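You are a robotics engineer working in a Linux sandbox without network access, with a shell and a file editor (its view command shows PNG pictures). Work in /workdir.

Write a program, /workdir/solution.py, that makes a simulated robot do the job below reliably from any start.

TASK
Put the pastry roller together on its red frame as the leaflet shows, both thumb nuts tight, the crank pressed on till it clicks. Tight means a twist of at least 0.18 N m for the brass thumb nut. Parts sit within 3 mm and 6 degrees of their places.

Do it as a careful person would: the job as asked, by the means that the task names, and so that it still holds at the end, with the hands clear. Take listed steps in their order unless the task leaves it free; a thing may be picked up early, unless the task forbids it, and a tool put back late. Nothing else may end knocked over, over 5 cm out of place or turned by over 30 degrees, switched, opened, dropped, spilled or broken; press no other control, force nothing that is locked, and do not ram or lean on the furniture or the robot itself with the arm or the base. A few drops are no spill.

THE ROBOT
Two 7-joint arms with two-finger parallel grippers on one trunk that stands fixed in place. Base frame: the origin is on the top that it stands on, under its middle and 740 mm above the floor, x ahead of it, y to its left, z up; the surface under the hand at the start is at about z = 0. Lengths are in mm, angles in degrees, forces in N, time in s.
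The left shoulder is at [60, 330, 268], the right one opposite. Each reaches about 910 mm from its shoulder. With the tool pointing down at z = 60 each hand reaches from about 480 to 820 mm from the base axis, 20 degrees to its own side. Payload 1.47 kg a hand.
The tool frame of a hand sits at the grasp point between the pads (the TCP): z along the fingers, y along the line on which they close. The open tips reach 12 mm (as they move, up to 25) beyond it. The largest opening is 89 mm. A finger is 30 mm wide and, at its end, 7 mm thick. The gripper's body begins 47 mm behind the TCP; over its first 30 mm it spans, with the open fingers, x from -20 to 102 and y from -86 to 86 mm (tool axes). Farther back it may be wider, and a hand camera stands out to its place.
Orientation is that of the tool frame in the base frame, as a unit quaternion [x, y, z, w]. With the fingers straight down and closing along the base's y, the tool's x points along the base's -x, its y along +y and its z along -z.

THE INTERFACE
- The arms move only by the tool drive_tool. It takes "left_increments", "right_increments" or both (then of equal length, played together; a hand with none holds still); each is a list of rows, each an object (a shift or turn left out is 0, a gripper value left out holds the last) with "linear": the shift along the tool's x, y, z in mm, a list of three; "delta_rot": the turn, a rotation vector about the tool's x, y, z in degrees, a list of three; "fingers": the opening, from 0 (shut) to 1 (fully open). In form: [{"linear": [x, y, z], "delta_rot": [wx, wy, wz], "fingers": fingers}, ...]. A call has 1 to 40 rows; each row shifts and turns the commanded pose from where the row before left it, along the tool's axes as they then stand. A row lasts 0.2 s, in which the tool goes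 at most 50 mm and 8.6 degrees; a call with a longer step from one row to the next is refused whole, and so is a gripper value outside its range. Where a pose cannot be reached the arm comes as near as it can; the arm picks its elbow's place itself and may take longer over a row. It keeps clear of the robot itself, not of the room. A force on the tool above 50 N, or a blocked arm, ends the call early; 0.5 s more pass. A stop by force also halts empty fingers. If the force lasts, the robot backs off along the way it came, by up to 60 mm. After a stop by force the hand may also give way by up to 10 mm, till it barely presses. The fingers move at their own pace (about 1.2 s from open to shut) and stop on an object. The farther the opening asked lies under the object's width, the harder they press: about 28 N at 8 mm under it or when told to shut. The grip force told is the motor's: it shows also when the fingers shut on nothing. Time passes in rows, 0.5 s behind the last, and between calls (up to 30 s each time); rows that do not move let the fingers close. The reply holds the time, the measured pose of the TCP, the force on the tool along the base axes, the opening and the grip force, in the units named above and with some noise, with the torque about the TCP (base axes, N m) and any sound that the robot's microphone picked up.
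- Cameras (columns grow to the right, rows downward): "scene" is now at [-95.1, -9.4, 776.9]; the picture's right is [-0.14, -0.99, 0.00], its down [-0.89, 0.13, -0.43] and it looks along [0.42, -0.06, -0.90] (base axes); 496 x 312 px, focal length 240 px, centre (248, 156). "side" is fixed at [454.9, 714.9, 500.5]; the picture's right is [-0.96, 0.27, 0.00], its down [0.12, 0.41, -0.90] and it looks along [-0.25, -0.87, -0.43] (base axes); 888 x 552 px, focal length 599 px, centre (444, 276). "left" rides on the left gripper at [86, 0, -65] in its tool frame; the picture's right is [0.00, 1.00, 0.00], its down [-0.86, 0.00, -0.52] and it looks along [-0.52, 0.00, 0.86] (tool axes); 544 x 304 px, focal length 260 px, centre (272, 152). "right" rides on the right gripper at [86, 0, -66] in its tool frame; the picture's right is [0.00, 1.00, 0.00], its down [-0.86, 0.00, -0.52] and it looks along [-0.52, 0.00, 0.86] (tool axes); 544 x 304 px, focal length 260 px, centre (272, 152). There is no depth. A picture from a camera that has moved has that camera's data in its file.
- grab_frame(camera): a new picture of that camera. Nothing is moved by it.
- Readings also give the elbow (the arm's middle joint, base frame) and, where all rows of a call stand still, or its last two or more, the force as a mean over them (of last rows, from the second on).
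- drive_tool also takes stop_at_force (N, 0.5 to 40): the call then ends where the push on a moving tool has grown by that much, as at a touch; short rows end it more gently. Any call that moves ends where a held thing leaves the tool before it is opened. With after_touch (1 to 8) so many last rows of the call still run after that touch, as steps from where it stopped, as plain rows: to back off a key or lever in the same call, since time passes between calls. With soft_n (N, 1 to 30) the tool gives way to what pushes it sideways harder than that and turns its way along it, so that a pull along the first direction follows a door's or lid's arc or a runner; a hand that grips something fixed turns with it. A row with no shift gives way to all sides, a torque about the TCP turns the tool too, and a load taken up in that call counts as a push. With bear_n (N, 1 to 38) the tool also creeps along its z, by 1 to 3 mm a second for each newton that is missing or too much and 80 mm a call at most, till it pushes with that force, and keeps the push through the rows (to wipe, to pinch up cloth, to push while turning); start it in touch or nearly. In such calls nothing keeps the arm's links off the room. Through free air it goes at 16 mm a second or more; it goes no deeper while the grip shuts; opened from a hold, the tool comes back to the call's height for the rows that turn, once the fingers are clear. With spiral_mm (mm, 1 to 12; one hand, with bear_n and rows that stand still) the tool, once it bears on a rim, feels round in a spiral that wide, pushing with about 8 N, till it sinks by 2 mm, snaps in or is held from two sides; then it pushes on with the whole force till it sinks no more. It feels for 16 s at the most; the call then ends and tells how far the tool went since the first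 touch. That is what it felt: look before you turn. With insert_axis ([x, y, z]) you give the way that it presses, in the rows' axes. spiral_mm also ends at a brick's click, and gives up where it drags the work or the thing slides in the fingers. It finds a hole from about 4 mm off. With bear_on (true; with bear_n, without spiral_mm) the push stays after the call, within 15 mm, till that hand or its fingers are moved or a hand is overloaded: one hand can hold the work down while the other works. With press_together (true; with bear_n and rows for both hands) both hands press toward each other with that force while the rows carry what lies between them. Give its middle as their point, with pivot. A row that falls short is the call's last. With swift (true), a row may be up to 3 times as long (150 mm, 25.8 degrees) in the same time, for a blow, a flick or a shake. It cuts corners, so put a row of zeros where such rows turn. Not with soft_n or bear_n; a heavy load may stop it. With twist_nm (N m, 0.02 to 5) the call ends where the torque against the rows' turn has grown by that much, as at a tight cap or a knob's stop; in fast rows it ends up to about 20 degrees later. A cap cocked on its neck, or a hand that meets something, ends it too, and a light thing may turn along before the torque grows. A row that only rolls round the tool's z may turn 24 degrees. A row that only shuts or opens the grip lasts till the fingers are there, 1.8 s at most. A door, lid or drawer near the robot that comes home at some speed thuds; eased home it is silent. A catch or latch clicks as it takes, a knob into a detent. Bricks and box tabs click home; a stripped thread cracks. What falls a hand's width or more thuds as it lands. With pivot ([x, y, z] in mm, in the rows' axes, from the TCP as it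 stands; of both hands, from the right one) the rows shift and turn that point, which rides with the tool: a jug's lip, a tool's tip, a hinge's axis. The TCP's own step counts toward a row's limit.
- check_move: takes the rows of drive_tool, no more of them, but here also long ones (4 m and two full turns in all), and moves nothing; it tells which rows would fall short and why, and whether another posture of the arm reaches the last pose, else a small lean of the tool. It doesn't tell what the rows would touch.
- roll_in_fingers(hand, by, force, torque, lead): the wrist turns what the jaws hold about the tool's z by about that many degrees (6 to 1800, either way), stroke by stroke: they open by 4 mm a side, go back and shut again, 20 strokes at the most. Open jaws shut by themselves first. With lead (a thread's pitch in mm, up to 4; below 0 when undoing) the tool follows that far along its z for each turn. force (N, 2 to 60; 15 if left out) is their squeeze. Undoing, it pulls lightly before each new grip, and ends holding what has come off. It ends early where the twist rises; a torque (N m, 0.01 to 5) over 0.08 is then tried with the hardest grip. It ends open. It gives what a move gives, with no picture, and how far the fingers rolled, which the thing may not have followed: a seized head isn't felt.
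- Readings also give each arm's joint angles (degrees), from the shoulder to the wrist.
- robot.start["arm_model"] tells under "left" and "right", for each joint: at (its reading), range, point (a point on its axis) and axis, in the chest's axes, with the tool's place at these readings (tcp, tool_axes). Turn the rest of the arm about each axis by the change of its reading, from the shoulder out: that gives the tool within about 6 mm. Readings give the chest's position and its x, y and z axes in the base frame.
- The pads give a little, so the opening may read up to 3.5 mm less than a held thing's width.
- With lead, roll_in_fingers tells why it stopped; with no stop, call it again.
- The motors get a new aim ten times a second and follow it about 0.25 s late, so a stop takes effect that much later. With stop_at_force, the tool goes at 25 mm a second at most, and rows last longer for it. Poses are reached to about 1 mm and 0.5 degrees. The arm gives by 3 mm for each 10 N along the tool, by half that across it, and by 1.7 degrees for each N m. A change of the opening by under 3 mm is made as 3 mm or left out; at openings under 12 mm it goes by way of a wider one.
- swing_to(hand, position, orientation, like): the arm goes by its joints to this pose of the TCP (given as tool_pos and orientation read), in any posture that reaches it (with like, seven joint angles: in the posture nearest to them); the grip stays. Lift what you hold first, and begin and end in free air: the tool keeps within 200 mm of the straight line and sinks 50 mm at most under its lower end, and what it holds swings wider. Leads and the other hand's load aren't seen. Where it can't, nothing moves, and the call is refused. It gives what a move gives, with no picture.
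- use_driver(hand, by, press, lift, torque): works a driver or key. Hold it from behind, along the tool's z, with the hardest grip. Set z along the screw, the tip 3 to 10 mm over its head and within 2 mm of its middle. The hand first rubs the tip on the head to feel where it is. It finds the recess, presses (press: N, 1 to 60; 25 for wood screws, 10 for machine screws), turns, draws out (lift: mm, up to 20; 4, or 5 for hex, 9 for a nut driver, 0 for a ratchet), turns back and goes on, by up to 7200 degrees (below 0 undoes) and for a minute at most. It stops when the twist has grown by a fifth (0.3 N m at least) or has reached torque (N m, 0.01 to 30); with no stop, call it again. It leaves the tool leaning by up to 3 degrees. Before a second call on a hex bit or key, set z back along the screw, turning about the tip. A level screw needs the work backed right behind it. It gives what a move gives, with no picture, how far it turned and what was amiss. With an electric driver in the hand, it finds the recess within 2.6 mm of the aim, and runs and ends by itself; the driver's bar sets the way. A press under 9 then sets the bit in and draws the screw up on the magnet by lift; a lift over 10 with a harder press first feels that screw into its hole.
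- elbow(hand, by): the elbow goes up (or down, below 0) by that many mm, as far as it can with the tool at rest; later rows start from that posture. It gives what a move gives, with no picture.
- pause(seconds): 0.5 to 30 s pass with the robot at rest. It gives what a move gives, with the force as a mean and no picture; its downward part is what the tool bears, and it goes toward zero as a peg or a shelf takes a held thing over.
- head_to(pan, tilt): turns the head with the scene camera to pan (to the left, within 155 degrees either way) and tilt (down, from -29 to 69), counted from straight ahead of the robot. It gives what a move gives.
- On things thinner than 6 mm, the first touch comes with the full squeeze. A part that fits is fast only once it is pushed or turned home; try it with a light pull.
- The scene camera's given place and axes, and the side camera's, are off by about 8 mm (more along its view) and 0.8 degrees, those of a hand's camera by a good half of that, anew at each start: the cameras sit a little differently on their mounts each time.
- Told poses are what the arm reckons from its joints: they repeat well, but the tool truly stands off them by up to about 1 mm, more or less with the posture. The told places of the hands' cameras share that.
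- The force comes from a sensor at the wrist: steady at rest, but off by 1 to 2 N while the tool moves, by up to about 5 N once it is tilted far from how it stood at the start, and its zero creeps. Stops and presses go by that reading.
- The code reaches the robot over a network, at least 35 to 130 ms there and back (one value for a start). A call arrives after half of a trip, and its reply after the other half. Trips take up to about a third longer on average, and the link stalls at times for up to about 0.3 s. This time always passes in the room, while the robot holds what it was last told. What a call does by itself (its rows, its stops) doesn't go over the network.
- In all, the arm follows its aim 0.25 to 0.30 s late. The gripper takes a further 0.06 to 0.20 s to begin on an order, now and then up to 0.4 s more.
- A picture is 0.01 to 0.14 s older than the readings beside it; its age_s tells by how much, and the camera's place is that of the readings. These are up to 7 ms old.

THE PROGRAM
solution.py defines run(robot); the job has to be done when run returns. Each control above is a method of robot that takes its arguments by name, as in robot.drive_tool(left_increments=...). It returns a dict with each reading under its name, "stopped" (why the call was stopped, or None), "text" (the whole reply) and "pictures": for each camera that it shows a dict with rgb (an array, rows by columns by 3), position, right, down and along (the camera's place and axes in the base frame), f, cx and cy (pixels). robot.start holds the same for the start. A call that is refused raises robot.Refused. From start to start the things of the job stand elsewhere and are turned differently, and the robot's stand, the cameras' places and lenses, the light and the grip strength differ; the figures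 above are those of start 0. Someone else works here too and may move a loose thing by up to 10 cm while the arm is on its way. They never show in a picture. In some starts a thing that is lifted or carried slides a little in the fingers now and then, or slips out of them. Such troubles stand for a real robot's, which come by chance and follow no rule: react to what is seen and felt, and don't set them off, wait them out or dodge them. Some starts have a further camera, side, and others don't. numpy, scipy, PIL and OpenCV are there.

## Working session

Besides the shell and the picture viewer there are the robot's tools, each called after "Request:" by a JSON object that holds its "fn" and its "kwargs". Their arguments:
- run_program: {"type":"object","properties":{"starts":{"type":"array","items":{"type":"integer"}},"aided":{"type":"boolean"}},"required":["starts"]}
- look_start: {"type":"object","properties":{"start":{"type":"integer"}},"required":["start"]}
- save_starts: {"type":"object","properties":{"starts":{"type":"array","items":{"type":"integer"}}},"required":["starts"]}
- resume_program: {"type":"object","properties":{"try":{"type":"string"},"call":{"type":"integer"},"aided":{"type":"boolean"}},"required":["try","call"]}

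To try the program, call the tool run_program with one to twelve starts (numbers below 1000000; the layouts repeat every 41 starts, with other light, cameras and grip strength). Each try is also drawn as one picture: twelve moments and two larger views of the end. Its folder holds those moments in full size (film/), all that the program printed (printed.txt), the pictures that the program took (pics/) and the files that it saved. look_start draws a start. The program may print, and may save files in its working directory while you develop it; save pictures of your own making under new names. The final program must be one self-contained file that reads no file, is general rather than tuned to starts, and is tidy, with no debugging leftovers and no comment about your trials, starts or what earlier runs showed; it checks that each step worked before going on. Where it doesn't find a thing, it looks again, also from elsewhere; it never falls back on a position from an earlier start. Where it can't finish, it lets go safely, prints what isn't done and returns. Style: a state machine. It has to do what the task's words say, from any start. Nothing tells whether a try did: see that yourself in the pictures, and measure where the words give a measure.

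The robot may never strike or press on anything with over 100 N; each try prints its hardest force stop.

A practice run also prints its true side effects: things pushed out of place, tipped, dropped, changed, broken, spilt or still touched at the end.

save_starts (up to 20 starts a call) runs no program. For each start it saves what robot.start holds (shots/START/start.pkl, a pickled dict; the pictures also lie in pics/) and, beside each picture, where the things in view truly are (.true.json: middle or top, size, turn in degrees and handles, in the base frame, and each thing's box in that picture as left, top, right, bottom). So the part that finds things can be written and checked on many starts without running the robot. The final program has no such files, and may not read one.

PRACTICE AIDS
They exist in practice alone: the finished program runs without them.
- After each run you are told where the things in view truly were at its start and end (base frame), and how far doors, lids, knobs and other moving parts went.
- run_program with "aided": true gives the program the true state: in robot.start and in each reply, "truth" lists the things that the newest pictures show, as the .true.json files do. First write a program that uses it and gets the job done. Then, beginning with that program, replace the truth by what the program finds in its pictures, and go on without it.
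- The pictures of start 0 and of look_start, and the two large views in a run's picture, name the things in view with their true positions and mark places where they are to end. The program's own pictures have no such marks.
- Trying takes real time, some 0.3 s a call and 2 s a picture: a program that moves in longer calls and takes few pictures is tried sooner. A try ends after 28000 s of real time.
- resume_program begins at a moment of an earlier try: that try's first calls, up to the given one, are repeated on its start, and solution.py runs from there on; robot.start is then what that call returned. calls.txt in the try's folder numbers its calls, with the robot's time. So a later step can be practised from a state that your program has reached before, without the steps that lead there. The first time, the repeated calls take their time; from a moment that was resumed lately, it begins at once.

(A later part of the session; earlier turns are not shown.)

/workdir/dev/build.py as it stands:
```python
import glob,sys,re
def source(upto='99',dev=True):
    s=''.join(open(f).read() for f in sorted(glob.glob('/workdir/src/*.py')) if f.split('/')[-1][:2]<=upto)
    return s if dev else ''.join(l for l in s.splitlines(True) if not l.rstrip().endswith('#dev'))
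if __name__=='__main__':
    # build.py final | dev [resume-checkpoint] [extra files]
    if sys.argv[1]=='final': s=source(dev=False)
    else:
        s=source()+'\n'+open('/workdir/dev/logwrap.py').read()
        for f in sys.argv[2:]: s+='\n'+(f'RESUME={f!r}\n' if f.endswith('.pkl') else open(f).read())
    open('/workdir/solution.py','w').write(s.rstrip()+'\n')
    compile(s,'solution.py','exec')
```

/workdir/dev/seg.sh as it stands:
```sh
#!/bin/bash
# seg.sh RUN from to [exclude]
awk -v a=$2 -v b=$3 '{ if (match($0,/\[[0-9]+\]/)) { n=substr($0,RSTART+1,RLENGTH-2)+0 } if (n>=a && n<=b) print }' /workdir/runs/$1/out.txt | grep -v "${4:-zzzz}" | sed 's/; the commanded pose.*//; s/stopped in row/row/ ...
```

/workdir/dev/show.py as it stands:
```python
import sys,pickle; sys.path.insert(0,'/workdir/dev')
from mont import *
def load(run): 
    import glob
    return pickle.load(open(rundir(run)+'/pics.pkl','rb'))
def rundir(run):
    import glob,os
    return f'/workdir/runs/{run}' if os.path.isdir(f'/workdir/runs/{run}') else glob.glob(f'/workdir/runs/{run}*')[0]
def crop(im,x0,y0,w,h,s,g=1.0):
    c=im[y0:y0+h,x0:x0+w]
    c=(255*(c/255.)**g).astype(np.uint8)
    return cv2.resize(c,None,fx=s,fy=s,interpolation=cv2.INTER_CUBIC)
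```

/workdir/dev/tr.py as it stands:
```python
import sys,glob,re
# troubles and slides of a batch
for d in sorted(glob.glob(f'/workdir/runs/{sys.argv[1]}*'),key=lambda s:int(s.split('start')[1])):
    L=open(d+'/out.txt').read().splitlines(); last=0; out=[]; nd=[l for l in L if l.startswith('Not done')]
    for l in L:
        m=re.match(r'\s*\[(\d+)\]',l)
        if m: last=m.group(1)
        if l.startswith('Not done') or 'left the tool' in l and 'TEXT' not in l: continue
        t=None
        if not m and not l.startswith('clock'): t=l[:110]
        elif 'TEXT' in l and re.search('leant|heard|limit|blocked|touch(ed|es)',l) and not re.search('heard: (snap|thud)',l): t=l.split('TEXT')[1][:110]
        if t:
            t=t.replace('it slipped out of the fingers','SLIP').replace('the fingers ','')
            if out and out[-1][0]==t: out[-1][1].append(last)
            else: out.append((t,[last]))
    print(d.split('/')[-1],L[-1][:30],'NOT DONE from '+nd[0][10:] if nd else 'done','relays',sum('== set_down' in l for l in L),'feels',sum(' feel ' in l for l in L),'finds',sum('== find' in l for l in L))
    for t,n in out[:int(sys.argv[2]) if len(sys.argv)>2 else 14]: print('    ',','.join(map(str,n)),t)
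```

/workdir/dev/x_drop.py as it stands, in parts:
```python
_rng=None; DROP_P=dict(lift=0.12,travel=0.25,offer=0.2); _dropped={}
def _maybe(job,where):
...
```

```bash
cd /workdir; python3 - <<'E'
import pickle,numpy as np
P=pickle.load(open('runs/031_start31/pics.pkl','rb'))
for n,h,p,rd in P:
    if 135<n<300:
        print(n,[(t['name'][:6],np.round(t['centre'],1).tolist(),t.get('yaw'),t.get('tilt')) for t in rd.get('truth') or [] if 'centre' in t and t['centre'][2]>50 and abs(t['centre'][0]-290)<20 and t['centre'][1]>-40 and t['centre'][1]<70])
E
cat dev/v.py
```

```text
143 [('bearin', [290.0, 60.0, 70.0], 90.0, 0), ('wooden', [291.0, -19.0, 80.0], -180.0, 90)]
147 [('bearin', [290.0, 60.0, 70.0], 90.0, 0), ('wooden', [291.0, -19.0, 80.0], -180.0, 90)]
149 [('bearin', [290.0, 60.0, 70.0], 90.0, 0), ('wooden', [291.0, -19.0, 80.0], -180.0, 90)]
154 [('bearin', [290.0, 60.0, 70.0], 90.0, 0), ('wooden', [291.0, -19.0, 80.0], -180.0, 90)]
157 [('bearin', [290.0, 60.0, 70.0], 90.0, 0), ('wooden', [291.0, -19.0, 80.0], -180.0, 90)]
160 [('bearin', [290.0, 60.0, 70.0], 90.0, 0), ('roller', [290.0, 61.0, 212.0], -90.0, 0), ('wooden', [291.0, -19.0, 80.0], -180.0, 90)]
162 [('bearin', [290.0, 60.0, 70.0], 90.0, 0), ('roller', [291.0, 61.0, 181.0], -90.0, 0), ('wooden', [291.0, -19.0, 80.0], -180.0, 90)]
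171 [('bearin', [290.0, 60.0, 70.0], 90.0, 0), ('roller', [290.0, 60.0, 90.0], -90.0, 0), ('wooden', [291.0, -20.0, 80.0], -180.0, 90)]
174 [('bearin', [290.0, 60.0, 70.0], 90.0, 0), ('roller', [290.0, 60.0, 90.0], -90.0, 0), ('wooden', [291.0, -20.0, 80.0], -180.0, 90)]
176 [('bearin', [290.0, 60.0, 70.0], 90.0, 0), ('roller', [290.0, 60.0, 90.0], -90.0, 0), ('wooden', [291.0, -20.0, 80.0], -180.0, 90)]
181 [('bearin', [290.0, 60.0, 70.0], 90.0, 0), ('roller', [290.0, 60.0, 90.0], -90.0, 0), ('wooden', [291.0, -20.0, 80.0], -180.0, 90)]
184 [('bearin', [290.0, 60.0, 70.0], 90.0, 0), ('roller', [290.0, 60.0, 90.0], -90.0, 0), ('wooden', [291.0, -20.0, 80.0], -180.0, 90)]
187 [('bearin', [290.0, 60.0, 70.0], 90.0, 0), ('roller', [290.0, 60.0, 90.0], -90.0, 0), ('wooden', [291.0, -20.0, 80.0], -180.0, 90)]
189 [('bearin', [290.0, 60.0, 70.0], 90.0, 0), ('roller', [290.0, 60.0, 90.0], -90.0, 0), ('wooden', [291.0, -20.0, 80.0], -180.0, 90)]
199 [('bearin', [290.0, 60.0, 70.0], 90.0, 0), ('roller', [290.0, 60.0, 90.0], -90.0, 0), ('wooden', [291.0, -20.0, 80.0], -180.0, 90)]
206 [('bearin', [290.0, 60.0, 70.0], 90.0, 0), ('roller', [290.0, 60.0, 90.0], -90.0, 0), ('wooden', [291.0, -20.0, 80.0], -180.0, 90)]
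208 [('bearin', [290.0, 60.0, 70.0], 90.0, 0), ('roller', [290.0, 60.0, 90.0], -90.0, 0), ('wooden', [291.0, -20.0, 80.0], -180.0, 90)]
213 [('bearin', [290.0, 60.0, 70.0], 90.0, 0), ('roller', [290.0, 60.0, 90.0], -90.0, 0), ('wooden', [291.0, -20.0, 80.0], -180.0, 90)]
216 [('bearin', [290.0, 60.0, 70.0], 90.0, 0), ('roller', [290.0, 60.0, 90.0], -90.0, 0), ('wooden', [291.0, -20.0, 80.0], -180.0, 90)]
220 [('bearin', [290.0, 60.0, 70.0], 90.0, 0), ('roller', [290.0, 60.0, 90.0], -90.0, 0), ('bearin', [290.0, 60.0, 222.0], 90.0, 0), ('wooden', [291.0, -20.0, 80.0], -180.0, 90)]
222 [('bearin', [290.0, 60.0, 70.0], 90.0, 0), ('roller', [290.0, 60.0, 90.0], -90.0, 0), ('bearin', [290.0, 60.0, 191.0], 90.0, 0), ('wooden', [291.0, -20.0, 80.0], -180.0, 90)]
230 [('bearin', [290.0, 60.0, 70.0], 90.0, 0), ('roller', [290.0, 60.0, 90.0], -90.0, 0), ('bearin', [289.0, 60.0, 200.0], 90.0, 0), ('wooden', [291.0, -20.0, 80.0], -180.0, 90)]
233 [('bearin', [290.0, 60.0, 70.0], 90.0, 0), ('roller', [290.0, 60.0, 90.0], -90.0, 0), ('wooden', [291.0, -20.0, 80.0], -180.0, 90)]
241 [('bearin', [290.0, 60.0, 70.0], 90.0, 0), ('roller', [290.0, 60.0, 90.0], -90.0, 0), ('wooden', [291.0, -20.0, 80.0], -180.0, 90)]
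243 [('bearin', [290.0, 60.0, 70.0], 90.0, 0), ('roller', [290.0, 60.0, 90.0], -90.0, 0), ('wooden', [291.0, -20.0, 80.0], -180.0, 90)]
248 [('bearin', [290.0, 60.0, 70.0], 90.0, 0), ('roller', [290.0, 60.0, 90.0], -90.0, 0), ('wooden', [291.0, -20.0, 80.0], -180.0, 90)]
251 [('bearin', [290.0, 60.0, 70.0], 90.0, 0), ('roller', [290.0, 60.0, 90.0], -90.0, 0), ('wooden', [291.0, -20.0, 80.0], -180.0, 90)]
254 [('bearin', [290.0, 60.0, 70.0], 90.0, 0), ('roller', [290.0, 60.0, 90.0], -90.0, 0), ('bearin', [290.0, 60.0, 222.0], 90.0, 0), ('wooden', [291.0, -20.0, 80.0], -180.0, 90)]
256 [('bearin', [290.0, 60.0, 70.0], 90.0, 0), ('roller', [290.0, 60.0, 90.0], -90.0, 0), ('bearin', [290.0, 60.0, 191.0], 90.0, 0), ('wooden', [291.0, -20.0, 80.0], -180.0, 90)]
266 [('bearin', [290.0, 60.0, 70.0], 90.0, 0), ('roller', [290.0, 60.0, 90.0], -90.0, 0), ('bearin', [290.0, 60.0, 109.0], 90.0, 0), ('wooden', [291.0, -20.0, 80.0], -180.0, 90)]
273 [('bearin', [290.0, 60.0, 70.0], 90.0, 0), ('roller', [290.0, 60.0, 90.0], -90.0, 0), ('bearin', [290.0, 60.0, 109.0], 90.0, 0), ('wooden', [291.0, -20.0, 80.0], -180.0, 90)]
275 [('bearin', [290.0, 60.0, 70.0], 90.0, 0), ('roller', [290.0, 60.0, 90.0], -90.0, 0), ('bearin', [290.0, 60.0, 109.0], 90.0, 0), ('wooden', [291.0, -20.0, 80.0], -180.0, 90)]
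280 [('bearin', [290.0, 60.0, 70.0], 90.0, 0), ('roller', [290.0, 60.0, 90.0], -90.0, 0), ('bearin', [290.0, 60.0, 109.0], 90.0, 0), ('wooden', [291.0, -20.0, 80.0], -180.0, 90)]
283 [('bearin', [290.0, 60.0, 70.0], 90.0, 0), ('roller', [290.0, 60.0, 90.0], -90.0, 0), ('bearin', [290.0, 60.0, 109.0], 90.0, 0), ('wooden', [291.0, -20.0, 80.0], -180.0, 90)]
286 [('bearin', [290.0, 60.0, 70.0], 90.0, 0), ('roller', [290.0, 60.0, 90.0], -90.0, 0), ('bearin', [290.0, 60.0, 109.0], 90.0, 0), ('wooden', [291.0, -20.0, 80.0], -180.0, 90)]
297 [('bearin', [290.0, 60.0, 70.0], 90.0, 0), ('roller', [290.0, 60.0, 90.0], -90.0, 0), ('bearin', [290.0, 60.0, 109.0], 90.0, 0), ('wooden', [291.0, -20.0, 80.0], -180.0, 90)]
299 [('bearin', [290.0, 60.0, 70.0], 90.0, 0), ('roller', [290.0, 60.0, 90.0], -90.0, 0), ('bearin', [290.0, 60.0, 109.0], 90.0, 0), ('wooden', [291.0, -20.0, 80.0], -180.0, 90)]
import sys; sys.path.insert(0,'/workdir/dev')
from show import *
run=sys.argv[1]; P=load(run)
sel=range(len(P)) if len(sys.argv)<3 or sys.argv[2]=='all' else [k for k in range(len(P)) if P[k][0] in eval(sys.argv[2])]
cols=int(sys.argv[3]) if len(sys.argv)>3 else 3
sc=float(sys.argv[4]) if len(sys.argv)>4 else 1.0
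save('/workdir/pics/a.png',mont([P[k][2]['rgb'] for k in sel],cols,[f'{P[k][0]} {P[k][1]}' for k in sel],sc))
```

```bash
cd /workdir; cp -r src dev/src_031; sed -i 's/DROP_P=dict(lift=0.12,travel=0.25,offer=0.2)/DROP_P=dict(lift=0.10,travel=0.25,offer=0.08)/' dev/x_drop.py; python3 dev/build.py dev dev/x_drop.py && echo built
```

```text
built
```

Request:
{"fn": "run_program", "kwargs": {"starts": [35,36,37,38,39,60,63,68], "aided": true}}

```text
start 35: the program ran to its end; ended at 1204 s after 588 calls; force stops 0; side effects: none; picture: runs/032_start35/film.png
truly, at the start (base frame, mm): bearing block middle [159.0, -57.0, 15.0], turned 113.0 degrees; bearing block middle [133.0, 52.0, 15.0], turned -94.0 degrees; roller spacer middle [183.0, -143.0, 5.0], turned 122.0 degrees; bearing block middle [325.0, 76.0, 15.0], turned 93.0 degrees; bearing block middle [454.0, 12.0, 15.0], turned -35.0 degrees; roller spacer middle [295.0, 228.0, 5.0], turned 132.0 degrees; wooden drive roller middle [383.0, -281.0, 18.0], turned -93.0 degrees; white top roller middle [372.0, -356.0, 18.0], turned -87.0 degrees; roller bridge middle [445.0, 163.0, 12.0], turned -101.0 degrees; feed chute middle [198.0, -280.0, 9.0], turned 131.0 degrees; brass thumb nut middle [142.0, 0.0, 9.0], turned -96.0 degrees; brass thumb nut middle [368.0, 213.0, 9.0], turned 85.0 degrees; roller crank middle [290.0, -444.0, 10.0], turned -17.0 degrees; pastry roller leaflet middle [608.0, -156.0, 133.0], turned -91.0 degrees
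truly, at the end (base frame, mm): bearing block middle [340.0, -39.0, 109.0], turned -90.0 degrees; bearing block middle [340.0, -180.0, 109.0], turned -90.0 degrees; roller spacer middle [340.0, -180.0, 89.0], turned -90.0 degrees; bearing block middle [340.0, -180.0, 70.0], turned 90.0 degrees; bearing block middle [340.0, -40.0, 70.0], turned -90.0 degrees; roller spacer middle [340.0, -40.0, 89.0], turned 90.0 degrees; wooden drive roller middle [340.0, -117.0, 79.0], turned -180.0 degrees; white top roller middle [341.0, -110.0, 118.0], turned 0.0 degrees; roller bridge middle [340.0, -110.0, 136.0], turned -90.0 degrees; feed chute middle [284.0, -109.0, 102.0], turned -90.0 degrees; brass thumb nut middle [360.0, -180.0, 157.0], turned -130.0 degrees; brass thumb nut middle [320.0, -40.0, 157.0], turned -18.0 degrees; roller crank middle [339.0, -226.0, 54.0], turned -180.0 degrees; blue tiffin lid middle [325.0, -738.0, 14.0], turned 0.0 degrees; stamp spring middle [390.0, 490.0, 11.0], turned -90.0 degrees; pink tiffin tier middle [325.0, -610.0, 15.0], turned 0.0 degrees
[585] t=1198 == withdraw (crank)
  [586] travel right [ 300. -700.  330.] 207
clock 1204.0 real 1736 cpu 81

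start 36: the program ran to its end; ended at 1939 s after 1098 calls; force stops 0; side effects: none; picture: runs/032_start36/film.png
truly, at the start (base frame, mm): bearing block middle [161.0, -215.0, 15.0], turned 117.0 degrees; bearing block middle [240.0, 155.0, 15.0], turned 27.0 degrees; roller spacer middle [71.0, 110.0, 5.0], turned -114.0 degrees; bearing block middle [213.0, 57.0, 15.0], turned -14.0 degrees; bearing block middle [302.0, 205.0, 15.0], turned 38.0 degrees; roller spacer middle [138.0, 20.0, 5.0], turned 109.0 degrees; wooden drive roller middle [310.0, -252.0, 18.0], turned -93.0 degrees; white top roller middle [319.0, -341.0, 18.0], turned -80.0 degrees; roller bridge middle [500.0, 174.0, 12.0], turned 149.0 degrees; feed chute middle [37.0, -191.0, 9.0], turned -2.0 degrees; brass thumb nut middle [184.0, 131.0, 9.0], turned -124.0 degrees; brass thumb nut middle [300.0, 28.0, 9.0], turned 168.0 degrees; roller crank middle [353.0, -444.0, 10.0], turned -12.0 degrees; pastry roller leaflet middle [549.0, -121.0, 133.0], turned -90.0 degrees; pink tiffin tier middle [275.0, -610.0, 15.0], turned 0.0 degrees
truly, at the end (base frame, mm): bearing block middle [291.0, -180.0, 109.0], turned 90.0 degrees; bearing block middle [291.0, -40.0, 109.0], turned -90.0 degrees; roller spacer middle [290.0, -180.0, 89.0], turned -89.0 degrees; bearing block middle [290.0, -40.0, 70.0], turned -90.0 degrees; bearing block middle [290.0, -180.0, 70.0], turned -90.0 degrees; roller spacer middle [290.0, -40.0, 89.0], turned 90.0 degrees; wooden drive roller middle [291.0, -119.0, 79.0], turned -180.0 degrees; white top roller middle [291.0, -110.0, 118.0], turned 0.0 degrees; roller bridge middle [261.0, -351.0, 27.0], turned -120.0 degrees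; feed chute middle [37.0, -191.0, 9.0], turned -2.0 degrees; brass thumb nut middle [184.0, 131.0, 9.0], turned -124.0 degrees; brass thumb nut middle [300.0, 28.0, 9.0], turned 168.0 degrees; roller crank middle [353.0, -444.0, 10.0], turned -12.0 degrees; stamp spring middle [340.0, 562.0, 11.0], turned -90.0 degrees; stamp spring middle [340.0, 490.0, 11.0], turned -90.0 degrees; blue tiffin lid middle [275.0, -738.0, 14.0], turned 0.0 degrees
Not done: chute
Not done: crank
clock 1939.0 real 2811 cpu 484

start 37: the program ran to its end; ended at 1450 s after 858 calls; force stops 0; side effects: none; picture: runs/032_start37/film.png
truly, at the start (base frame, mm): bearing block middle [477.0, 24.0, 15.0], turned -12.0 degrees; bearing block middle [193.0, -381.0, 15.0], turned 61.0 degrees; roller spacer middle [145.0, 120.0, 5.0], turned -83.0 degrees; bearing block middle [446.0, -162.0, 15.0], turned -141.0 degrees; bearing block middle [407.0, -34.0, 15.0], turned -176.0 degrees; roller spacer middle [426.0, -232.0, 5.0], turned 170.0 degrees; wooden drive roller middle [378.0, -399.0, 18.0], turned -79.0 degrees; white top roller middle [381.0, -481.0, 18.0], turned -83.0 degrees; roller bridge middle [209.0, -126.0, 12.0], turned -104.0 degrees; feed chute middle [140.0, -531.0, 9.0], turned -156.0 degrees; brass thumb nut middle [318.0, -67.0, 9.0], turned 75.0 degrees; brass thumb nut middle [293.0, 17.0, 9.0], turned 33.0 degrees; roller crank middle [403.0, -583.0, 10.0], turned 2.0 degrees; pastry roller leaflet middle [607.0, -268.0, 133.0], turned -88.0 degrees
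truly, at the end (base frame, mm): bearing block middle [340.0, -330.0, 70.0], turned -90.0 degrees; bearing block middle [340.0, -330.0, 109.0], turned 90.0 degrees; roller spacer middle [340.0, -190.0, 89.0], turned 91.0 degrees; bearing block middle [340.0, -190.0, 70.0], turned -90.0 degrees; bearing block middle [340.0, -189.0, 109.0], turned 90.0 degrees; roller spacer middle [340.0, -330.0, 89.0], turned 90.0 degrees; wooden drive roller middle [341.0, -269.0, 79.0], turned 180.0 degrees; white top roller middle [340.0, -260.0, 118.0], turned 0.0 degrees; roller bridge middle [342.0, -260.0, 161.0], turned -100.0 degrees; feed chute middle [140.0, -531.0, 9.0], turned -156.0 degrees; brass thumb nut middle [318.0, -67.0, 9.0], turned 75.0 degrees; brass thumb nut middle [293.0, 17.0, 9.0], turned 33.0 degrees; roller crank middle [403.0, -583.0, 10.0], turned 2.0 degrees; pink tiffin tier middle [325.0, -760.0, 15.0], turned 0.0 degrees; green stamp plunger middle [280.0, 510.0, 34.0], turned -78.0 degrees; orange stamp button middle [450.0, 340.0, 10.0], turned -90.0 degrees
Not done: chute
Not done: crank
clock 1450.4 real 2137 cpu 287

start 38: the program ran to its end; ended at 2144 s after 1265 calls; force stops 0; side effects: none; picture: runs/032_start38/film.png
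truly, at the start (base frame, mm): bearing block middle [199.0, -286.0, 15.0], turned 145.0 degrees; bearing block middle [252.0, -19.0, 15.0], turned 132.0 degrees; roller spacer middle [270.0, -105.0, 5.0], turned 23.0 degrees; bearing block middle [430.0, -221.0, 15.0], turned 47.0 degrees; bearing block middle [136.0, -188.0, 15.0], turned 58.0 degrees; roller spacer middle [417.0, 51.0, 5.0], turned -36.0 degrees; wooden drive roller middle [411.0, -426.0, 18.0], turned -79.0 degrees; white top roller middle [427.0, -505.0, 18.0], turned -91.0 degrees; roller bridge middle [455.0, -90.0, 12.0], turned -88.0 degrees; feed chute middle [154.0, -475.0, 9.0], turned 8.0 degrees; brass thumb nut middle [165.0, -99.0, 9.0], turned 109.0 degrees; brass thumb nut middle [122.0, -13.0, 9.0], turned -102.0 degrees; roller crank middle [387.0, -581.0, 10.0], turned 9.0 degrees; pastry roller leaflet middle [618.0, -222.0, 133.0], turned -90.0 degrees; green stamp shell middle [440.0, 170.0, 17.0], turned -100.0 degrees; yellow stamp shell middle [360.0, 170.0, 17.0], turned -90.0 degrees
truly, at the end (base frame, mm): bearing block middle [340.0, -330.0, 109.0], turned -90.0 degrees; bearing block middle [340.0, -330.0, 70.0], turned -90.0 degrees; roller spacer middle [340.0, -330.0, 89.0], turned -90.0 degrees; bearing block middle [340.0, -189.0, 70.0], turned 90.0 degrees; bearing block middle [340.0, -189.0, 109.0], turned -90.0 degrees; roller spacer middle [340.0, -189.0, 89.0], turned -90.0 degrees; wooden drive roller middle [339.0, -270.0, 79.0], turned 180.0 degrees; white top roller middle [340.0, -260.0, 118.0], turned 0.0 degrees; roller bridge middle [340.0, -260.0, 136.0], turned 90.0 degrees; feed chute middle [284.0, -260.0, 102.0], turned 90.0 degrees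; brass thumb nut middle [320.0, -190.0, 157.0], turned -55.0 degrees; brass thumb nut middle [360.0, -330.0, 157.0], turned -178.0 degrees; roller crank middle [487.0, 100.0, 23.0], turned 165.0 degrees; pink tiffin tier middle [325.0, -760.0, 15.0], turned 0.0 degrees; stamp spring middle [390.0, 340.0, 11.0], turned -90.0 degrees; orange stamp button middle [450.0, 340.0, 10.0], turned -90.0 degrees
  [1264] travel right [ 300. -700.  330.] 276
Not done: crank
clock 2144.1 real 2876 cpu 211

start 39: the program ran to its end; ended at 2047 s after 1154 calls; force stops 0; side effects: roller nut1 was dropped, not set down; roller bridge was dropped, not set down; picture: runs/032_start39/film.png
truly, at the start (base frame, mm): bearing block middle [396.0, 140.0, 15.0], turned -11.0 degrees; bearing block middle [345.0, 39.0, 15.0], turned -37.0 degrees; roller spacer middle [173.0, -5.0, 5.0], turned 11.0 degrees; bearing block middle [430.0, 20.0, 15.0], turned 143.0 degrees; bearing block middle [454.0, -45.0, 15.0], turned 106.0 degrees; roller spacer middle [189.0, 88.0, 5.0], turned 117.0 degrees; wooden drive roller middle [394.0, -279.0, 18.0], turned -92.0 degrees; white top roller middle [355.0, -346.0, 18.0], turned -85.0 degrees; roller bridge middle [285.0, 216.0, 12.0], turned -176.0 degrees; feed chute middle [168.0, -96.0, 9.0], turned 15.0 degrees; brass thumb nut middle [479.0, -107.0, 9.0], turned -103.0 degrees; brass thumb nut middle [262.0, 92.0, 9.0], turned -42.0 degrees; roller crank middle [392.0, -424.0, 10.0], turned 7.0 degrees; pastry roller leaflet middle [622.0, -70.0, 133.0], turned -90.0 degrees; yellow stamp shell middle [360.0, 320.0, 17.0], turned -90.0 degrees; green stamp shell middle [440.0, 320.0, 17.0], turned -100.0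 degrees
truly, at the end (base frame, mm): bearing block middle [341.0, -180.0, 70.0], turned -90.0 degrees; bearing block middle [340.0, -180.0, 109.0], turned -91.0 degrees; roller spacer middle [340.0, -40.0, 89.0], turned -90.0 degrees; bearing block middle [340.0, -40.0, 70.0], turned 90.0 degrees; bearing block middle [340.0, -40.0, 109.0], turned -90.0 degrees; roller spacer middle [340.0, -180.0, 89.0], turned 89.0 degrees; wooden drive roller middle [341.0, -118.0, 79.0], turned -180.0 degrees; white top roller middle [340.0, -110.0, 118.0], turned 180.0 degrees; roller bridge middle [339.0, -110.0, 136.0], turned -90.0 degrees; feed chute middle [284.0, -110.0, 102.0], turned -90.0 degrees; brass thumb nut middle [320.0, -40.0, 157.0], turned 143.0 degrees; brass thumb nut middle [360.0, -180.0, 157.0], turned -153.0 degrees; roller crank middle [338.0, -226.0, 54.0], turned -180.0 degrees; stamp spring middle [390.0, 562.0, 11.0], turned -90.0 degrees; blue tiffin lid middle [325.0, -738.0, 14.0], turned 0.0 degrees; stamp spring middle [390.0, 490.0, 11.0], turned -90.0 degrees
[1151] t=2040 == withdraw (crank)
  [1152] travel right [ 300. -700.  330.] 207
clock 2046.8 real 2828 cpu 186

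start 60: the program ran to its end; ended at 2532 s after 1425 calls; force stops 0; side effects: roller top was dropped, not set down; roller nut0 was dropped, not set down; picture: runs/032_start60/film.png
truly, at the start (base frame, mm): bearing block middle [253.0, 94.0, 15.0], turned -162.0 degrees; bearing block middle [381.0, -6.0, 15.0], turned 107.0 degrees; roller spacer middle [229.0, -12.0, 5.0], turned 83.0 degrees; bearing block middle [454.0, -141.0, 15.0], turned -41.0 degrees; bearing block middle [117.0, 188.0, 15.0], turned -94.0 degrees; roller spacer middle [354.0, -272.0, 5.0], turned 97.0 degrees; wooden drive roller middle [392.0, -322.0, 18.0], turned -91.0 degrees; white top roller middle [358.0, -393.0, 18.0], turned -77.0 degrees; roller bridge middle [414.0, 100.0, 12.0], turned -174.0 degrees; feed chute middle [196.0, -284.0, 9.0], turned -96.0 degrees; brass thumb nut middle [474.0, -204.0, 9.0], turned -77.0 degrees; brass thumb nut middle [403.0, 189.0, 9.0], turned 117.0 degrees; roller crank middle [313.0, -500.0, 10.0], turned -8.0 degrees; pastry roller leaflet middle [619.0, -178.0, 133.0], turned -89.0 degrees; pink tiffin tier middle [325.0, -660.0, 15.0], turned 0.0 degrees; yellow stamp shell middle [360.0, 270.0, 17.0], turned -90.0 degrees
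truly, at the end (base frame, mm): bearing block middle [340.0, -231.0, 70.0], turned 90.0 degrees; bearing block middle [341.0, -230.0, 109.0], turned -90.0 degrees; roller spacer middle [340.0, -90.0, 89.0], turned 90.0 degrees; bearing block middle [341.0, -90.0, 70.0], turned -90.0 degrees; bearing block middle [340.0, -89.0, 109.0], turned 90.0 degrees; roller spacer middle [341.0, -230.0, 89.0], turned 90.0 degrees; wooden drive roller middle [340.0, -172.0, 79.0], turned 180.0 degrees; white top roller middle [340.0, -160.0, 118.0], turned 0.0 degrees; roller bridge middle [340.0, -160.0, 136.0], turned -90.0 degrees; feed chute middle [285.0, -160.0, 102.0], turned -90.0 degrees; brass thumb nut middle [360.0, -230.0, 157.0], turned -134.0 degrees; brass thumb nut middle [320.0, -90.0, 157.0], turned 84.0 degrees; roller crank middle [214.0, -530.0, 23.0], turned -115.0 degrees; pink tiffin tier middle [325.0, -660.0, 15.0], turned 0.0 degrees; stamp spring middle [390.0, 512.0, 11.0], turned -90.0 degrees; stamp spring middle [390.0, 440.0, 11.0], turned -90.0 degrees
  [1424] TEXT right hand out of reach, approached as far as the arm can: row 1
Not done: crank
clock 2532.2 real 3439 cpu 273

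start 63: the program ran to its end; ended at 886 s after 730 calls; force stops 0; side effects: none; picture: runs/032_start63/film.png
truly, at the start (base frame, mm): bearing block middle [544.0, -18.0, 15.0], turned -148.0 degrees; bearing block middle [128.0, -204.0, 15.0], turned 144.0 degrees; roller spacer middle [193.0, 43.0, 5.0], turned 81.0 degrees; bearing block middle [203.0, -244.0, 15.0], turned -153.0 degrees; bearing block middle [279.0, 15.0, 15.0], turned -48.0 degrees; roller spacer middle [347.0, -100.0, 5.0], turned -180.0 degrees; wooden drive roller middle [347.0, -402.0, 18.0], turned -95.0 degrees; white top roller middle [381.0, -489.0, 18.0], turned -77.0 degrees; roller bridge middle [405.0, 26.0, 12.0], turned 65.0 degrees; feed chute middle [134.0, -555.0, 9.0], turned 141.0 degrees; brass thumb nut middle [390.0, -103.0, 9.0], turned -103.0 degrees; brass thumb nut middle [114.0, -73.0, 9.0], turned -28.0 degrees; roller crank middle [346.0, -583.0, 10.0], turned 0.0 degrees; pastry roller leaflet middle [600.0, -296.0, 133.0], turned -88.0 degrees; yellow stamp shell middle [360.0, 170.0, 17.0], turned -90.0 degrees; green stamp shell middle [440.0, 170.0, 17.0], turned -100.0 degrees
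truly, at the end (base frame, mm): bearing block middle [340.0, -190.0, 109.0], turned -90.0 degrees; bearing block middle [339.0, -330.0, 70.0], turned 90.0 degrees; roller spacer middle [340.0, -330.0, 90.0], turned 89.0 degrees; bearing block middle [258.0, -69.0, 15.0], turned 120.0 degrees; bearing block middle [340.0, -190.0, 70.0], turned -90.0 degrees; roller spacer middle [341.0, -190.0, 90.0], turned 90.0 degrees; wooden drive roller middle [339.0, -269.0, 80.0], turned 180.0 degrees; white top roller middle [381.0, -489.0, 18.0], turned -77.0 degrees; roller bridge middle [405.0, 26.0, 12.0], turned 65.0 degrees; feed chute middle [134.0, -555.0, 9.0], turned 141.0 degrees; brass thumb nut middle [390.0, -103.0, 9.0], turned -103.0 degrees; brass thumb nut middle [114.0, -73.0, 9.0], turned -28.0 degrees; roller crank middle [346.0, -583.0, 10.0], turned 0.0 degrees; orange stamp shell middle [280.0, 170.0, 17.0], turned -82.0 degrees; yellow stamp shell middle [360.0, 170.0, 17.0], turned -90.0 degrees; green stamp shell middle [440.0, 170.0, 17.0], turned -100.0 degrees
Not done: chute
Not done: crank
clock 885.7 real 1481 cpu 97

start 68: the program ran to its end; ended at 1069 s after 701 calls; force stops 0; side effects: none; picture: runs/032_start68/film.png
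truly, at the start (base frame, mm): bearing block middle [406.0, -258.0, 15.0], turned -161.0 degrees; bearing block middle [239.0, -151.0, 15.0], turned 146.0 degrees; roller spacer middle [212.0, -329.0, 5.0], turned 118.0 degrees; bearing block middle [448.0, -127.0, 15.0], turned -101.0 degrees; bearing block middle [192.0, -257.0, 15.0], turned 135.0 degrees; roller spacer middle [164.0, -93.0, 5.0], turned 34.0 degrees; wooden drive roller middle [364.0, -405.0, 18.0], turned -95.0 degrees; white top roller middle [353.0, -482.0, 18.0], turned -94.0 degrees; roller bridge middle [594.0, 32.0, 12.0], turned -158.0 degrees; feed chute middle [174.0, -476.0, 9.0], turned -121.0 degrees; brass thumb nut middle [333.0, 91.0, 9.0], turned 31.0 degrees; brass thumb nut middle [388.0, -108.0, 9.0], turned -8.0 degrees; roller crank middle [492.0, -578.0, 10.0], turned -18.0 degrees; yellow stamp shell middle [360.0, 170.0, 17.0], turned -90.0 degrees; green stamp shell middle [440.0, 170.0, 17.0], turned -100.0 degrees; pastry roller leaflet middle [613.0, -255.0, 133.0], turned -93.0 degrees
truly, at the end (base frame, mm): bearing block middle [406.0, -258.0, 15.0], turned -161.0 degrees; bearing block middle [341.0, -330.0, 70.0], turned 90.0 degrees; roller spacer middle [212.0, -329.0, 5.0], turned 118.0 degrees; bearing block middle [341.0, -190.0, 70.0], turned -90.0 degrees; bearing block middle [192.0, -257.0, 15.0], turned 135.0 degrees; roller spacer middle [340.0, -190.0, 90.0], turned -90.0 degrees; wooden drive roller middle [340.0, -270.0, 80.0], turned 180.0 degrees; white top roller middle [353.0, -482.0, 18.0], turned -94.0 degrees; roller bridge middle [594.0, 32.0, 12.0], turned -158.0 degrees; feed chute middle [174.0, -476.0, 9.0], turned -121.0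 degrees; brass thumb nut middle [333.0, 91.0, 9.0], turned 31.0 degrees; brass thumb nut middle [388.0, -108.0, 9.0], turned -8.0 degrees; roller crank middle [492.0, -578.0, 10.0], turned -18.0 degrees; pink tiffin tier middle [325.0, -760.0, 15.0], turned 0.0 degrees; stamp spring middle [390.0, 412.0, 11.0], turned -90.0 degrees; stamp spring middle [390.0, 340.0, 11.0], turned -90.0 degrees
Not done: chute
Not done: crank
clock 1069.2 real 1583 cpu 201
```

```bash
cd /workdir; python3 dev/tr.py 032 40
```

```text
032_start35 clock 1204.0 real 1736 cpu 81 done relays 3 feels 2 finds 3
     116 FORCED DROP offer wooden roller
     117 wooden roller: SLIP
     339 FORCED DROP lift left thumb nut
     339 left thumb nut: SLIP
     509 FORCED DROP lift chute
     509 chute: SLIP
032_start36 clock 1939.0 real 2811 cpu 484 NOT DONE from bridge relays 4 feels 2 finds 11
     86 FORCED DROP travel lower right block
     86 lower right block: SLIP
     274 FORCED DROP travel upper left block
     276 upper left block: SLIP
     451 FORCED DROP offer bridge
     454 bridge: SLIP
     662 bridge: it is not to be found
     740,940,973 bridge: no hand can get at it
     1095 bridge: it is not to be found
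032_start37 clock 1450.4 real 2137 cpu 287 NOT DONE from bridge relays 2 feels 3 finds 10
     149 FORCED DROP lift left spacer
     149 left spacer: SLIP
     205 FORCED DROP offer right spacer
     209 right spacer: SLIP
     408 FORCED DROP offer bridge
     409 bridge: SLIP
     563,662 bridge: it is not to be found
     708,717,858 bridge: no hand can get at it
032_start38 clock 2144.1 real 2876 cpu 211 NOT DONE from crank relays 15 feels 3 finds 13
     61 FORCED DROP travel lower left block
     63 lower left block: SLIP
     141 FORCED DROP travel lower right block
     143 lower right block: SLIP
     347 FORCED DROP travel upper left block
     347 upper left block: SLIP
     595 FORCED DROP lift left thumb nut
     595 left thumb nut: SLIP
     663 FORCED DROP offer right thumb nut
     667 right thumb nut: SLIP
     846 FORCED DROP lift crank
     846 crank: SLIP
     1136 crank: it is not to be found
     1156 crank: no hand can get at it
     1262 crank: it is not to be found
032_start39 clock 2046.8 real 2828 cpu 186 done relays 9 feels 11 finds 21
     57 FORCED DROP lift lower left block
     57 lower left block: SLIP
     125 FORCED DROP travel lower right block
     125 lower right block: SLIP
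     217 FORCED DROP travel left spacer
     219 left spacer: SLIP
     274 FORCED DROP offer right spacer
     278 right spacer: SLIP
     344 upper left block: SLIP
     456 upper right block: SLIP
     573 bridge: SLIP
     601 FORCED DROP travel bridge
     603 bridge: SLIP
     733 FORCED DROP travel right thumb nut
     735 right thumb nut: SLIP
     905,946 right thumb nut: it does not go on
     1000 right thumb nut: it is not in its place
032_start60 clock 2532.2 real 3439 cpu 273 NOT DONE from crank relays 14 feels 3 finds 17
     61 FORCED DROP lift lower left block
     61 lower left block: SLIP
     184 FORCED DROP travel left spacer
     186 left spacer: SLIP
     266 FORCED DROP offer right spacer
     271 right spacer: SLIP
     392 FORCED DROP travel upper left block
     394 upper left block: SLIP
     561 FORCED DROP travel white roller
     563 white roller: SLIP
     657 FORCED DROP travel left thumb nut
     659 left thumb nut: SLIP
     807 FORCED DROP travel right thumb nut
     807 right thumb nut: SLIP
     1026 FORCED DROP lift crank
     1026 crank: SLIP
     1141 crank: it is not to be found
     1246,1263,1290,1308,1327,1360,1370,1421 crank: no hand can get at it
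032_start63 clock 885.7 real 1481 cpu 97 NOT DONE from upper right block relays 8 feels 2 finds 3
     61 FORCED DROP travel lower left block
     63 lower left block: SLIP
     204 FORCED DROP travel left spacer
     206 left spacer: SLIP
     338 FORCED DROP offer upper left block
     339 upper left block: SLIP
     536,545,554,563,572,581,590,599,608,617,626,635,644,653,662,671,680,689,698,707,716,721,726,730 upper right block: the right arm can't get out of the way
032_start68 clock 1069.2 real 1583 cpu 201 NOT DONE from right spacer relays 1 feels 0 finds 9
     115 FORCED DROP travel wooden roller
     117 wooden roller: SLIP
     202 FORCED DROP offer left spacer
     205 left spacer: SLIP
     234 left spacer: the arm can't reach its place
     281,329 right spacer: no hand can get at it
     432 right spacer: it is not to be found
     452,501 right spacer: no hand can get at it
     584 right spacer: the right arm: a pose is out of reach
     591 right spacer: no hand can get at it
     697 right spacer: it is not to be found
```

```bash
cd /workdir; dev/seg.sh 032_start63 500 556 "sink\|aim" 230
```

```text
 [500] TEXT row 9 (left hand): touch
 [500] set down [ 0.6 -1.19 0.07] [0.9 0.1 0.9]
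[503] t=762 == choose (upper right block)
 [503] try upper right block False right 15.84 [260. -70. 7.75] [-0. -0.5 -0.87] 73.5 
 [506] travel right [260. -11.29 118.48] 330
[508] t=775 == approach (upper right block)
 [509] confirm bearing block [260.47 -72.25 6.78] [ 0.46 -1.75 -0.54 0. -0. 0.41] [0.84 0.84 0.86 0.67 1. 0.97 0.99]
 [511] confirm bearing block [260.89 -72.38 7.06] [ 0.33 -0.28 -0.58 0. -0. -0.02] [0.83 0.83 0.82 0.68 1. 0.98 0.99]
 [513] at grasp [-0.33 -0.25 -0.22] [ 0.5 -0.4 0. ]
[513] t=782 == grasp (upper right block)
 [516] gripped 54.8 [ 0.4 -0.3 0.3] [-0.2 0.58 -0.04 0. -0. -0.27] [0.74 0.66 0.63]
 [516] aside [0. 0. 0.]
 [519] load 54.8 [0.77 0.77] [-0.01 0.08 0.19] [-0.01 0.08 0.19]
[519] t=787 == set_down (upper right block)
 [520] travel right [249.58 -52.47 89.63] 130
 [523] load 54.8 [0.81 0.81] [ 0.25 -0.12 0.77] [ 0.25 -0.12 0.77]
 [525] TEXT row 9 (right hand): touch
 [525] set down [-1.28 0.67 -0.23] [ 0.4 -0.7 1.1]
[528] t=803 == choose (upper right block)
 [528] try upper right block True right 0.47 [260. -70. 15.] [-0. -0. -1.] 32 
 [529] check: right hand would fall short: row 1 (row 1: the arm would meet the other arm; short by 16.0 mm and 0.0 degrees; another posture of the arm reaches the last pose)
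 [530] check: right hand would fall short: row 1, 2, 3, 4, 5 (row 1: the arm would meet the other arm; short by 67.0 mm and 0.0 degrees; another posture of the arm reaches the last pose)
 [530] travel right [260. -70. 148.] None
 [530] try upper right block True right 1.85 [260. -70. 15.] [ 0. 0. -1.] 32 
 [531] check: right hand would fall short: row 1, 2, 3 (row 1: the arm would meet the other arm; short by 16.0 mm and 0.0 degrees; another posture of the arm reaches the last pose)
 [532] check: right hand would fall short: row 1, 2, 3, 4, 5, 6, 7 (row 1: the arm would meet the other arm; short by 67.0 mm and 0.0 degrees; another posture of the arm reaches the last pose)
 [532] travel right [260. -70. 148.] None
 [532] try upper right block False left 11.11 [260. -70. 15.] [ 0. 0. -1.] 32.0 
 [533] check: right hand would fall short: row 1 (row 1: the arm would meet the other arm; short by 16.0 mm and 0.0 degrees; another posture of the arm reaches the last pose)
 [534] check: right hand would fall short: row 1 (row 1: the arm would meet the other arm; short by 67.0 mm and 0.0 degrees; another posture of the arm reaches the last pose)
 [534] travel right [ 300. -700. 330.] None
 [535] TEXT right hand out of reach, approached as far as the arm can: row 2 (row 2: the arm would meet the other arm; short by 20.0 mm and 0.0 degrees)
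 [536] TEXT right hand out of reach, approached as far as the arm can: row 1 (row 1: the arm would meet the other arm; short by 41.0 mm and 0.0 degrees)
upper right block: the right arm can't get out of the way
[536] t=806 == recover (upper right block)
 [537] TEXT right hand out of reach, approached as far as the arm can: row 1 (row 1: the arm would meet the other arm; short by 5.0 mm and 0.0 degrees)
[537] t=807 == choose (upper right block)
 [537] try upper right block True right 0.47 [260. -70. 15.] [-0. -0. -1.] 32 
 [538] check: right hand would fall short: row 1, 2 (row 1: the arm would meet the other arm; short by 16.0 mm and 0.0 degrees; another posture of the arm reaches the last pose)
 [539] check: right hand would fall short: row 1, 2, 3, 4 (row 1: the arm would meet the other arm; short by 66.0 mm and 0.0 degrees; another posture of the arm reaches the last pose)
 [539] travel right [260. -70. 148.] None
 [539] try upper right block True right 1.85 [260. -70. 15.] [ 0. 0. -1.] 32 
 [540] check: right hand would fall short: row 1, 2, 3 (row 1: the arm would meet the other arm; short by 16.0 mm and 0.0 degrees; another posture of the arm reaches the last pose)
 [541] check: right hand would fall short: row 1, 2, 3, 4, 5, 6 (row 1: the arm would meet the other arm; short by 66.0 mm and 0.0 degrees; another posture of the arm reaches the last pose)
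 [541] travel right [260. -70. 148.] None
 [541] try upper right block False left 11.11 [260. -70. 15.] [ 0. 0. -1.] 32.0 
 [542] check: right hand would fall short: row 1 (row 1: the arm would meet the other arm; short by 16.0 mm and 0.0 degrees; another posture of the arm reaches the last pose)
 [543] check: right hand would fall short: row 1 (row 1: the arm would meet the other arm; short by 66.0 mm and 0.0 degrees; another posture of the arm reaches the last pose)
 [543] travel right [ 300. -700. 330.] None
 [544] TEXT right hand out of reach, approached as far as the arm can: row 1 (row 1: the arm would meet the other arm; short by 37.0 mm and 0.0 degrees)
 [545] TEXT right hand out of reach, approached as far as the arm can: row 1 (row 1: the arm would meet the other arm; short by 42.0 mm and 0.0 degrees)
upper right block: the right arm can't get out of the way
[545] t=810 == recover (upper right block)
 [546] TEXT right hand out of reach, approached as far as the arm can: row 1 (row 1: the arm would meet the other arm; short by 5.0 mm and 0.0 degrees)
[546] t=810 == choose (upper right block)
 [546] try upper right block True right 0.47 [260. -70. 15.] [-0. -0. -1.] 32 
 [547] check: right hand would fall short: row 1, 2 (row 1: the arm would meet the other arm; short by 16.0 mm and 0.0 degrees; another posture of the arm reaches the last pose)
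 [548] check: right hand would fall short: row 1, 2, 3, 4 (row 1: the arm would meet the other arm; short by 66.0 mm and 0.0 degrees; another posture of the arm reaches the last pose)
 [548] travel right [260. -70. 148.] None
 [548] try upper right block True right 1.85 [260. -70. 15.] [ 0. 0. -1.] 32 
 [549] check: right hand would fall short: row 1, 2, 3 (row 1: the arm would meet the other arm; short by 16.0 mm and 0.0 degrees; another posture of the arm reaches the last pose)
 [550] check: right hand would fall short: row 1, 2, 3, 4, 5, 6 (row 1: the arm would meet the other arm; short by 66.0 mm and 0.0 degrees; another posture of the arm reaches the last pose)
 [550] travel right [260. -70. 148.] None
 [550] try upper right block False left 11.11 [260. -70. 15.] [ 0. 0. -1.] 32.0 
 [551] check: right hand would fall short: row 1 (row 1: the arm would meet the other arm; short by 16.0 mm and 0.0 degrees; another posture of the arm reaches the last pose)
 [552] check: right hand would fall short: row 1 (row 1: the arm would meet the other arm; short by 66.0 mm and 0.0 degrees; another posture of the arm reaches the last pose)
 [552] travel right [ 300. -700. 330.] None
 [553] TEXT right hand out of reach, approached as far as the arm can: row 1 (row 1: the arm would meet the other arm; short by 37.0 mm and 0.0 degrees)
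 [554] TEXT right hand out of reach, approached as far as the arm can: row 1 (row 1: the arm would meet the other arm; short by 42.0 mm and 0.0 degrees)
upper right block: the right arm can't get out of the way
[554] t=813 == recover (upper right block)
 [555] TEXT right hand out of reach, approached as far as the arm can: row 1 (row 1: the arm would meet the other arm; short by 5.0 mm and 0.0 degrees)
[555] t=814 == choose (upper right block)
 [555] try upper right block True right 0.47 [260. -70. 15.] [-0. -0. -1.] 32 
 [556] check: right hand would fall short: row 1, 2 (row 1: the arm would meet the other arm; short by 16.0 mm and 0.0 degrees; another posture of the arm reaches the last pose)
```

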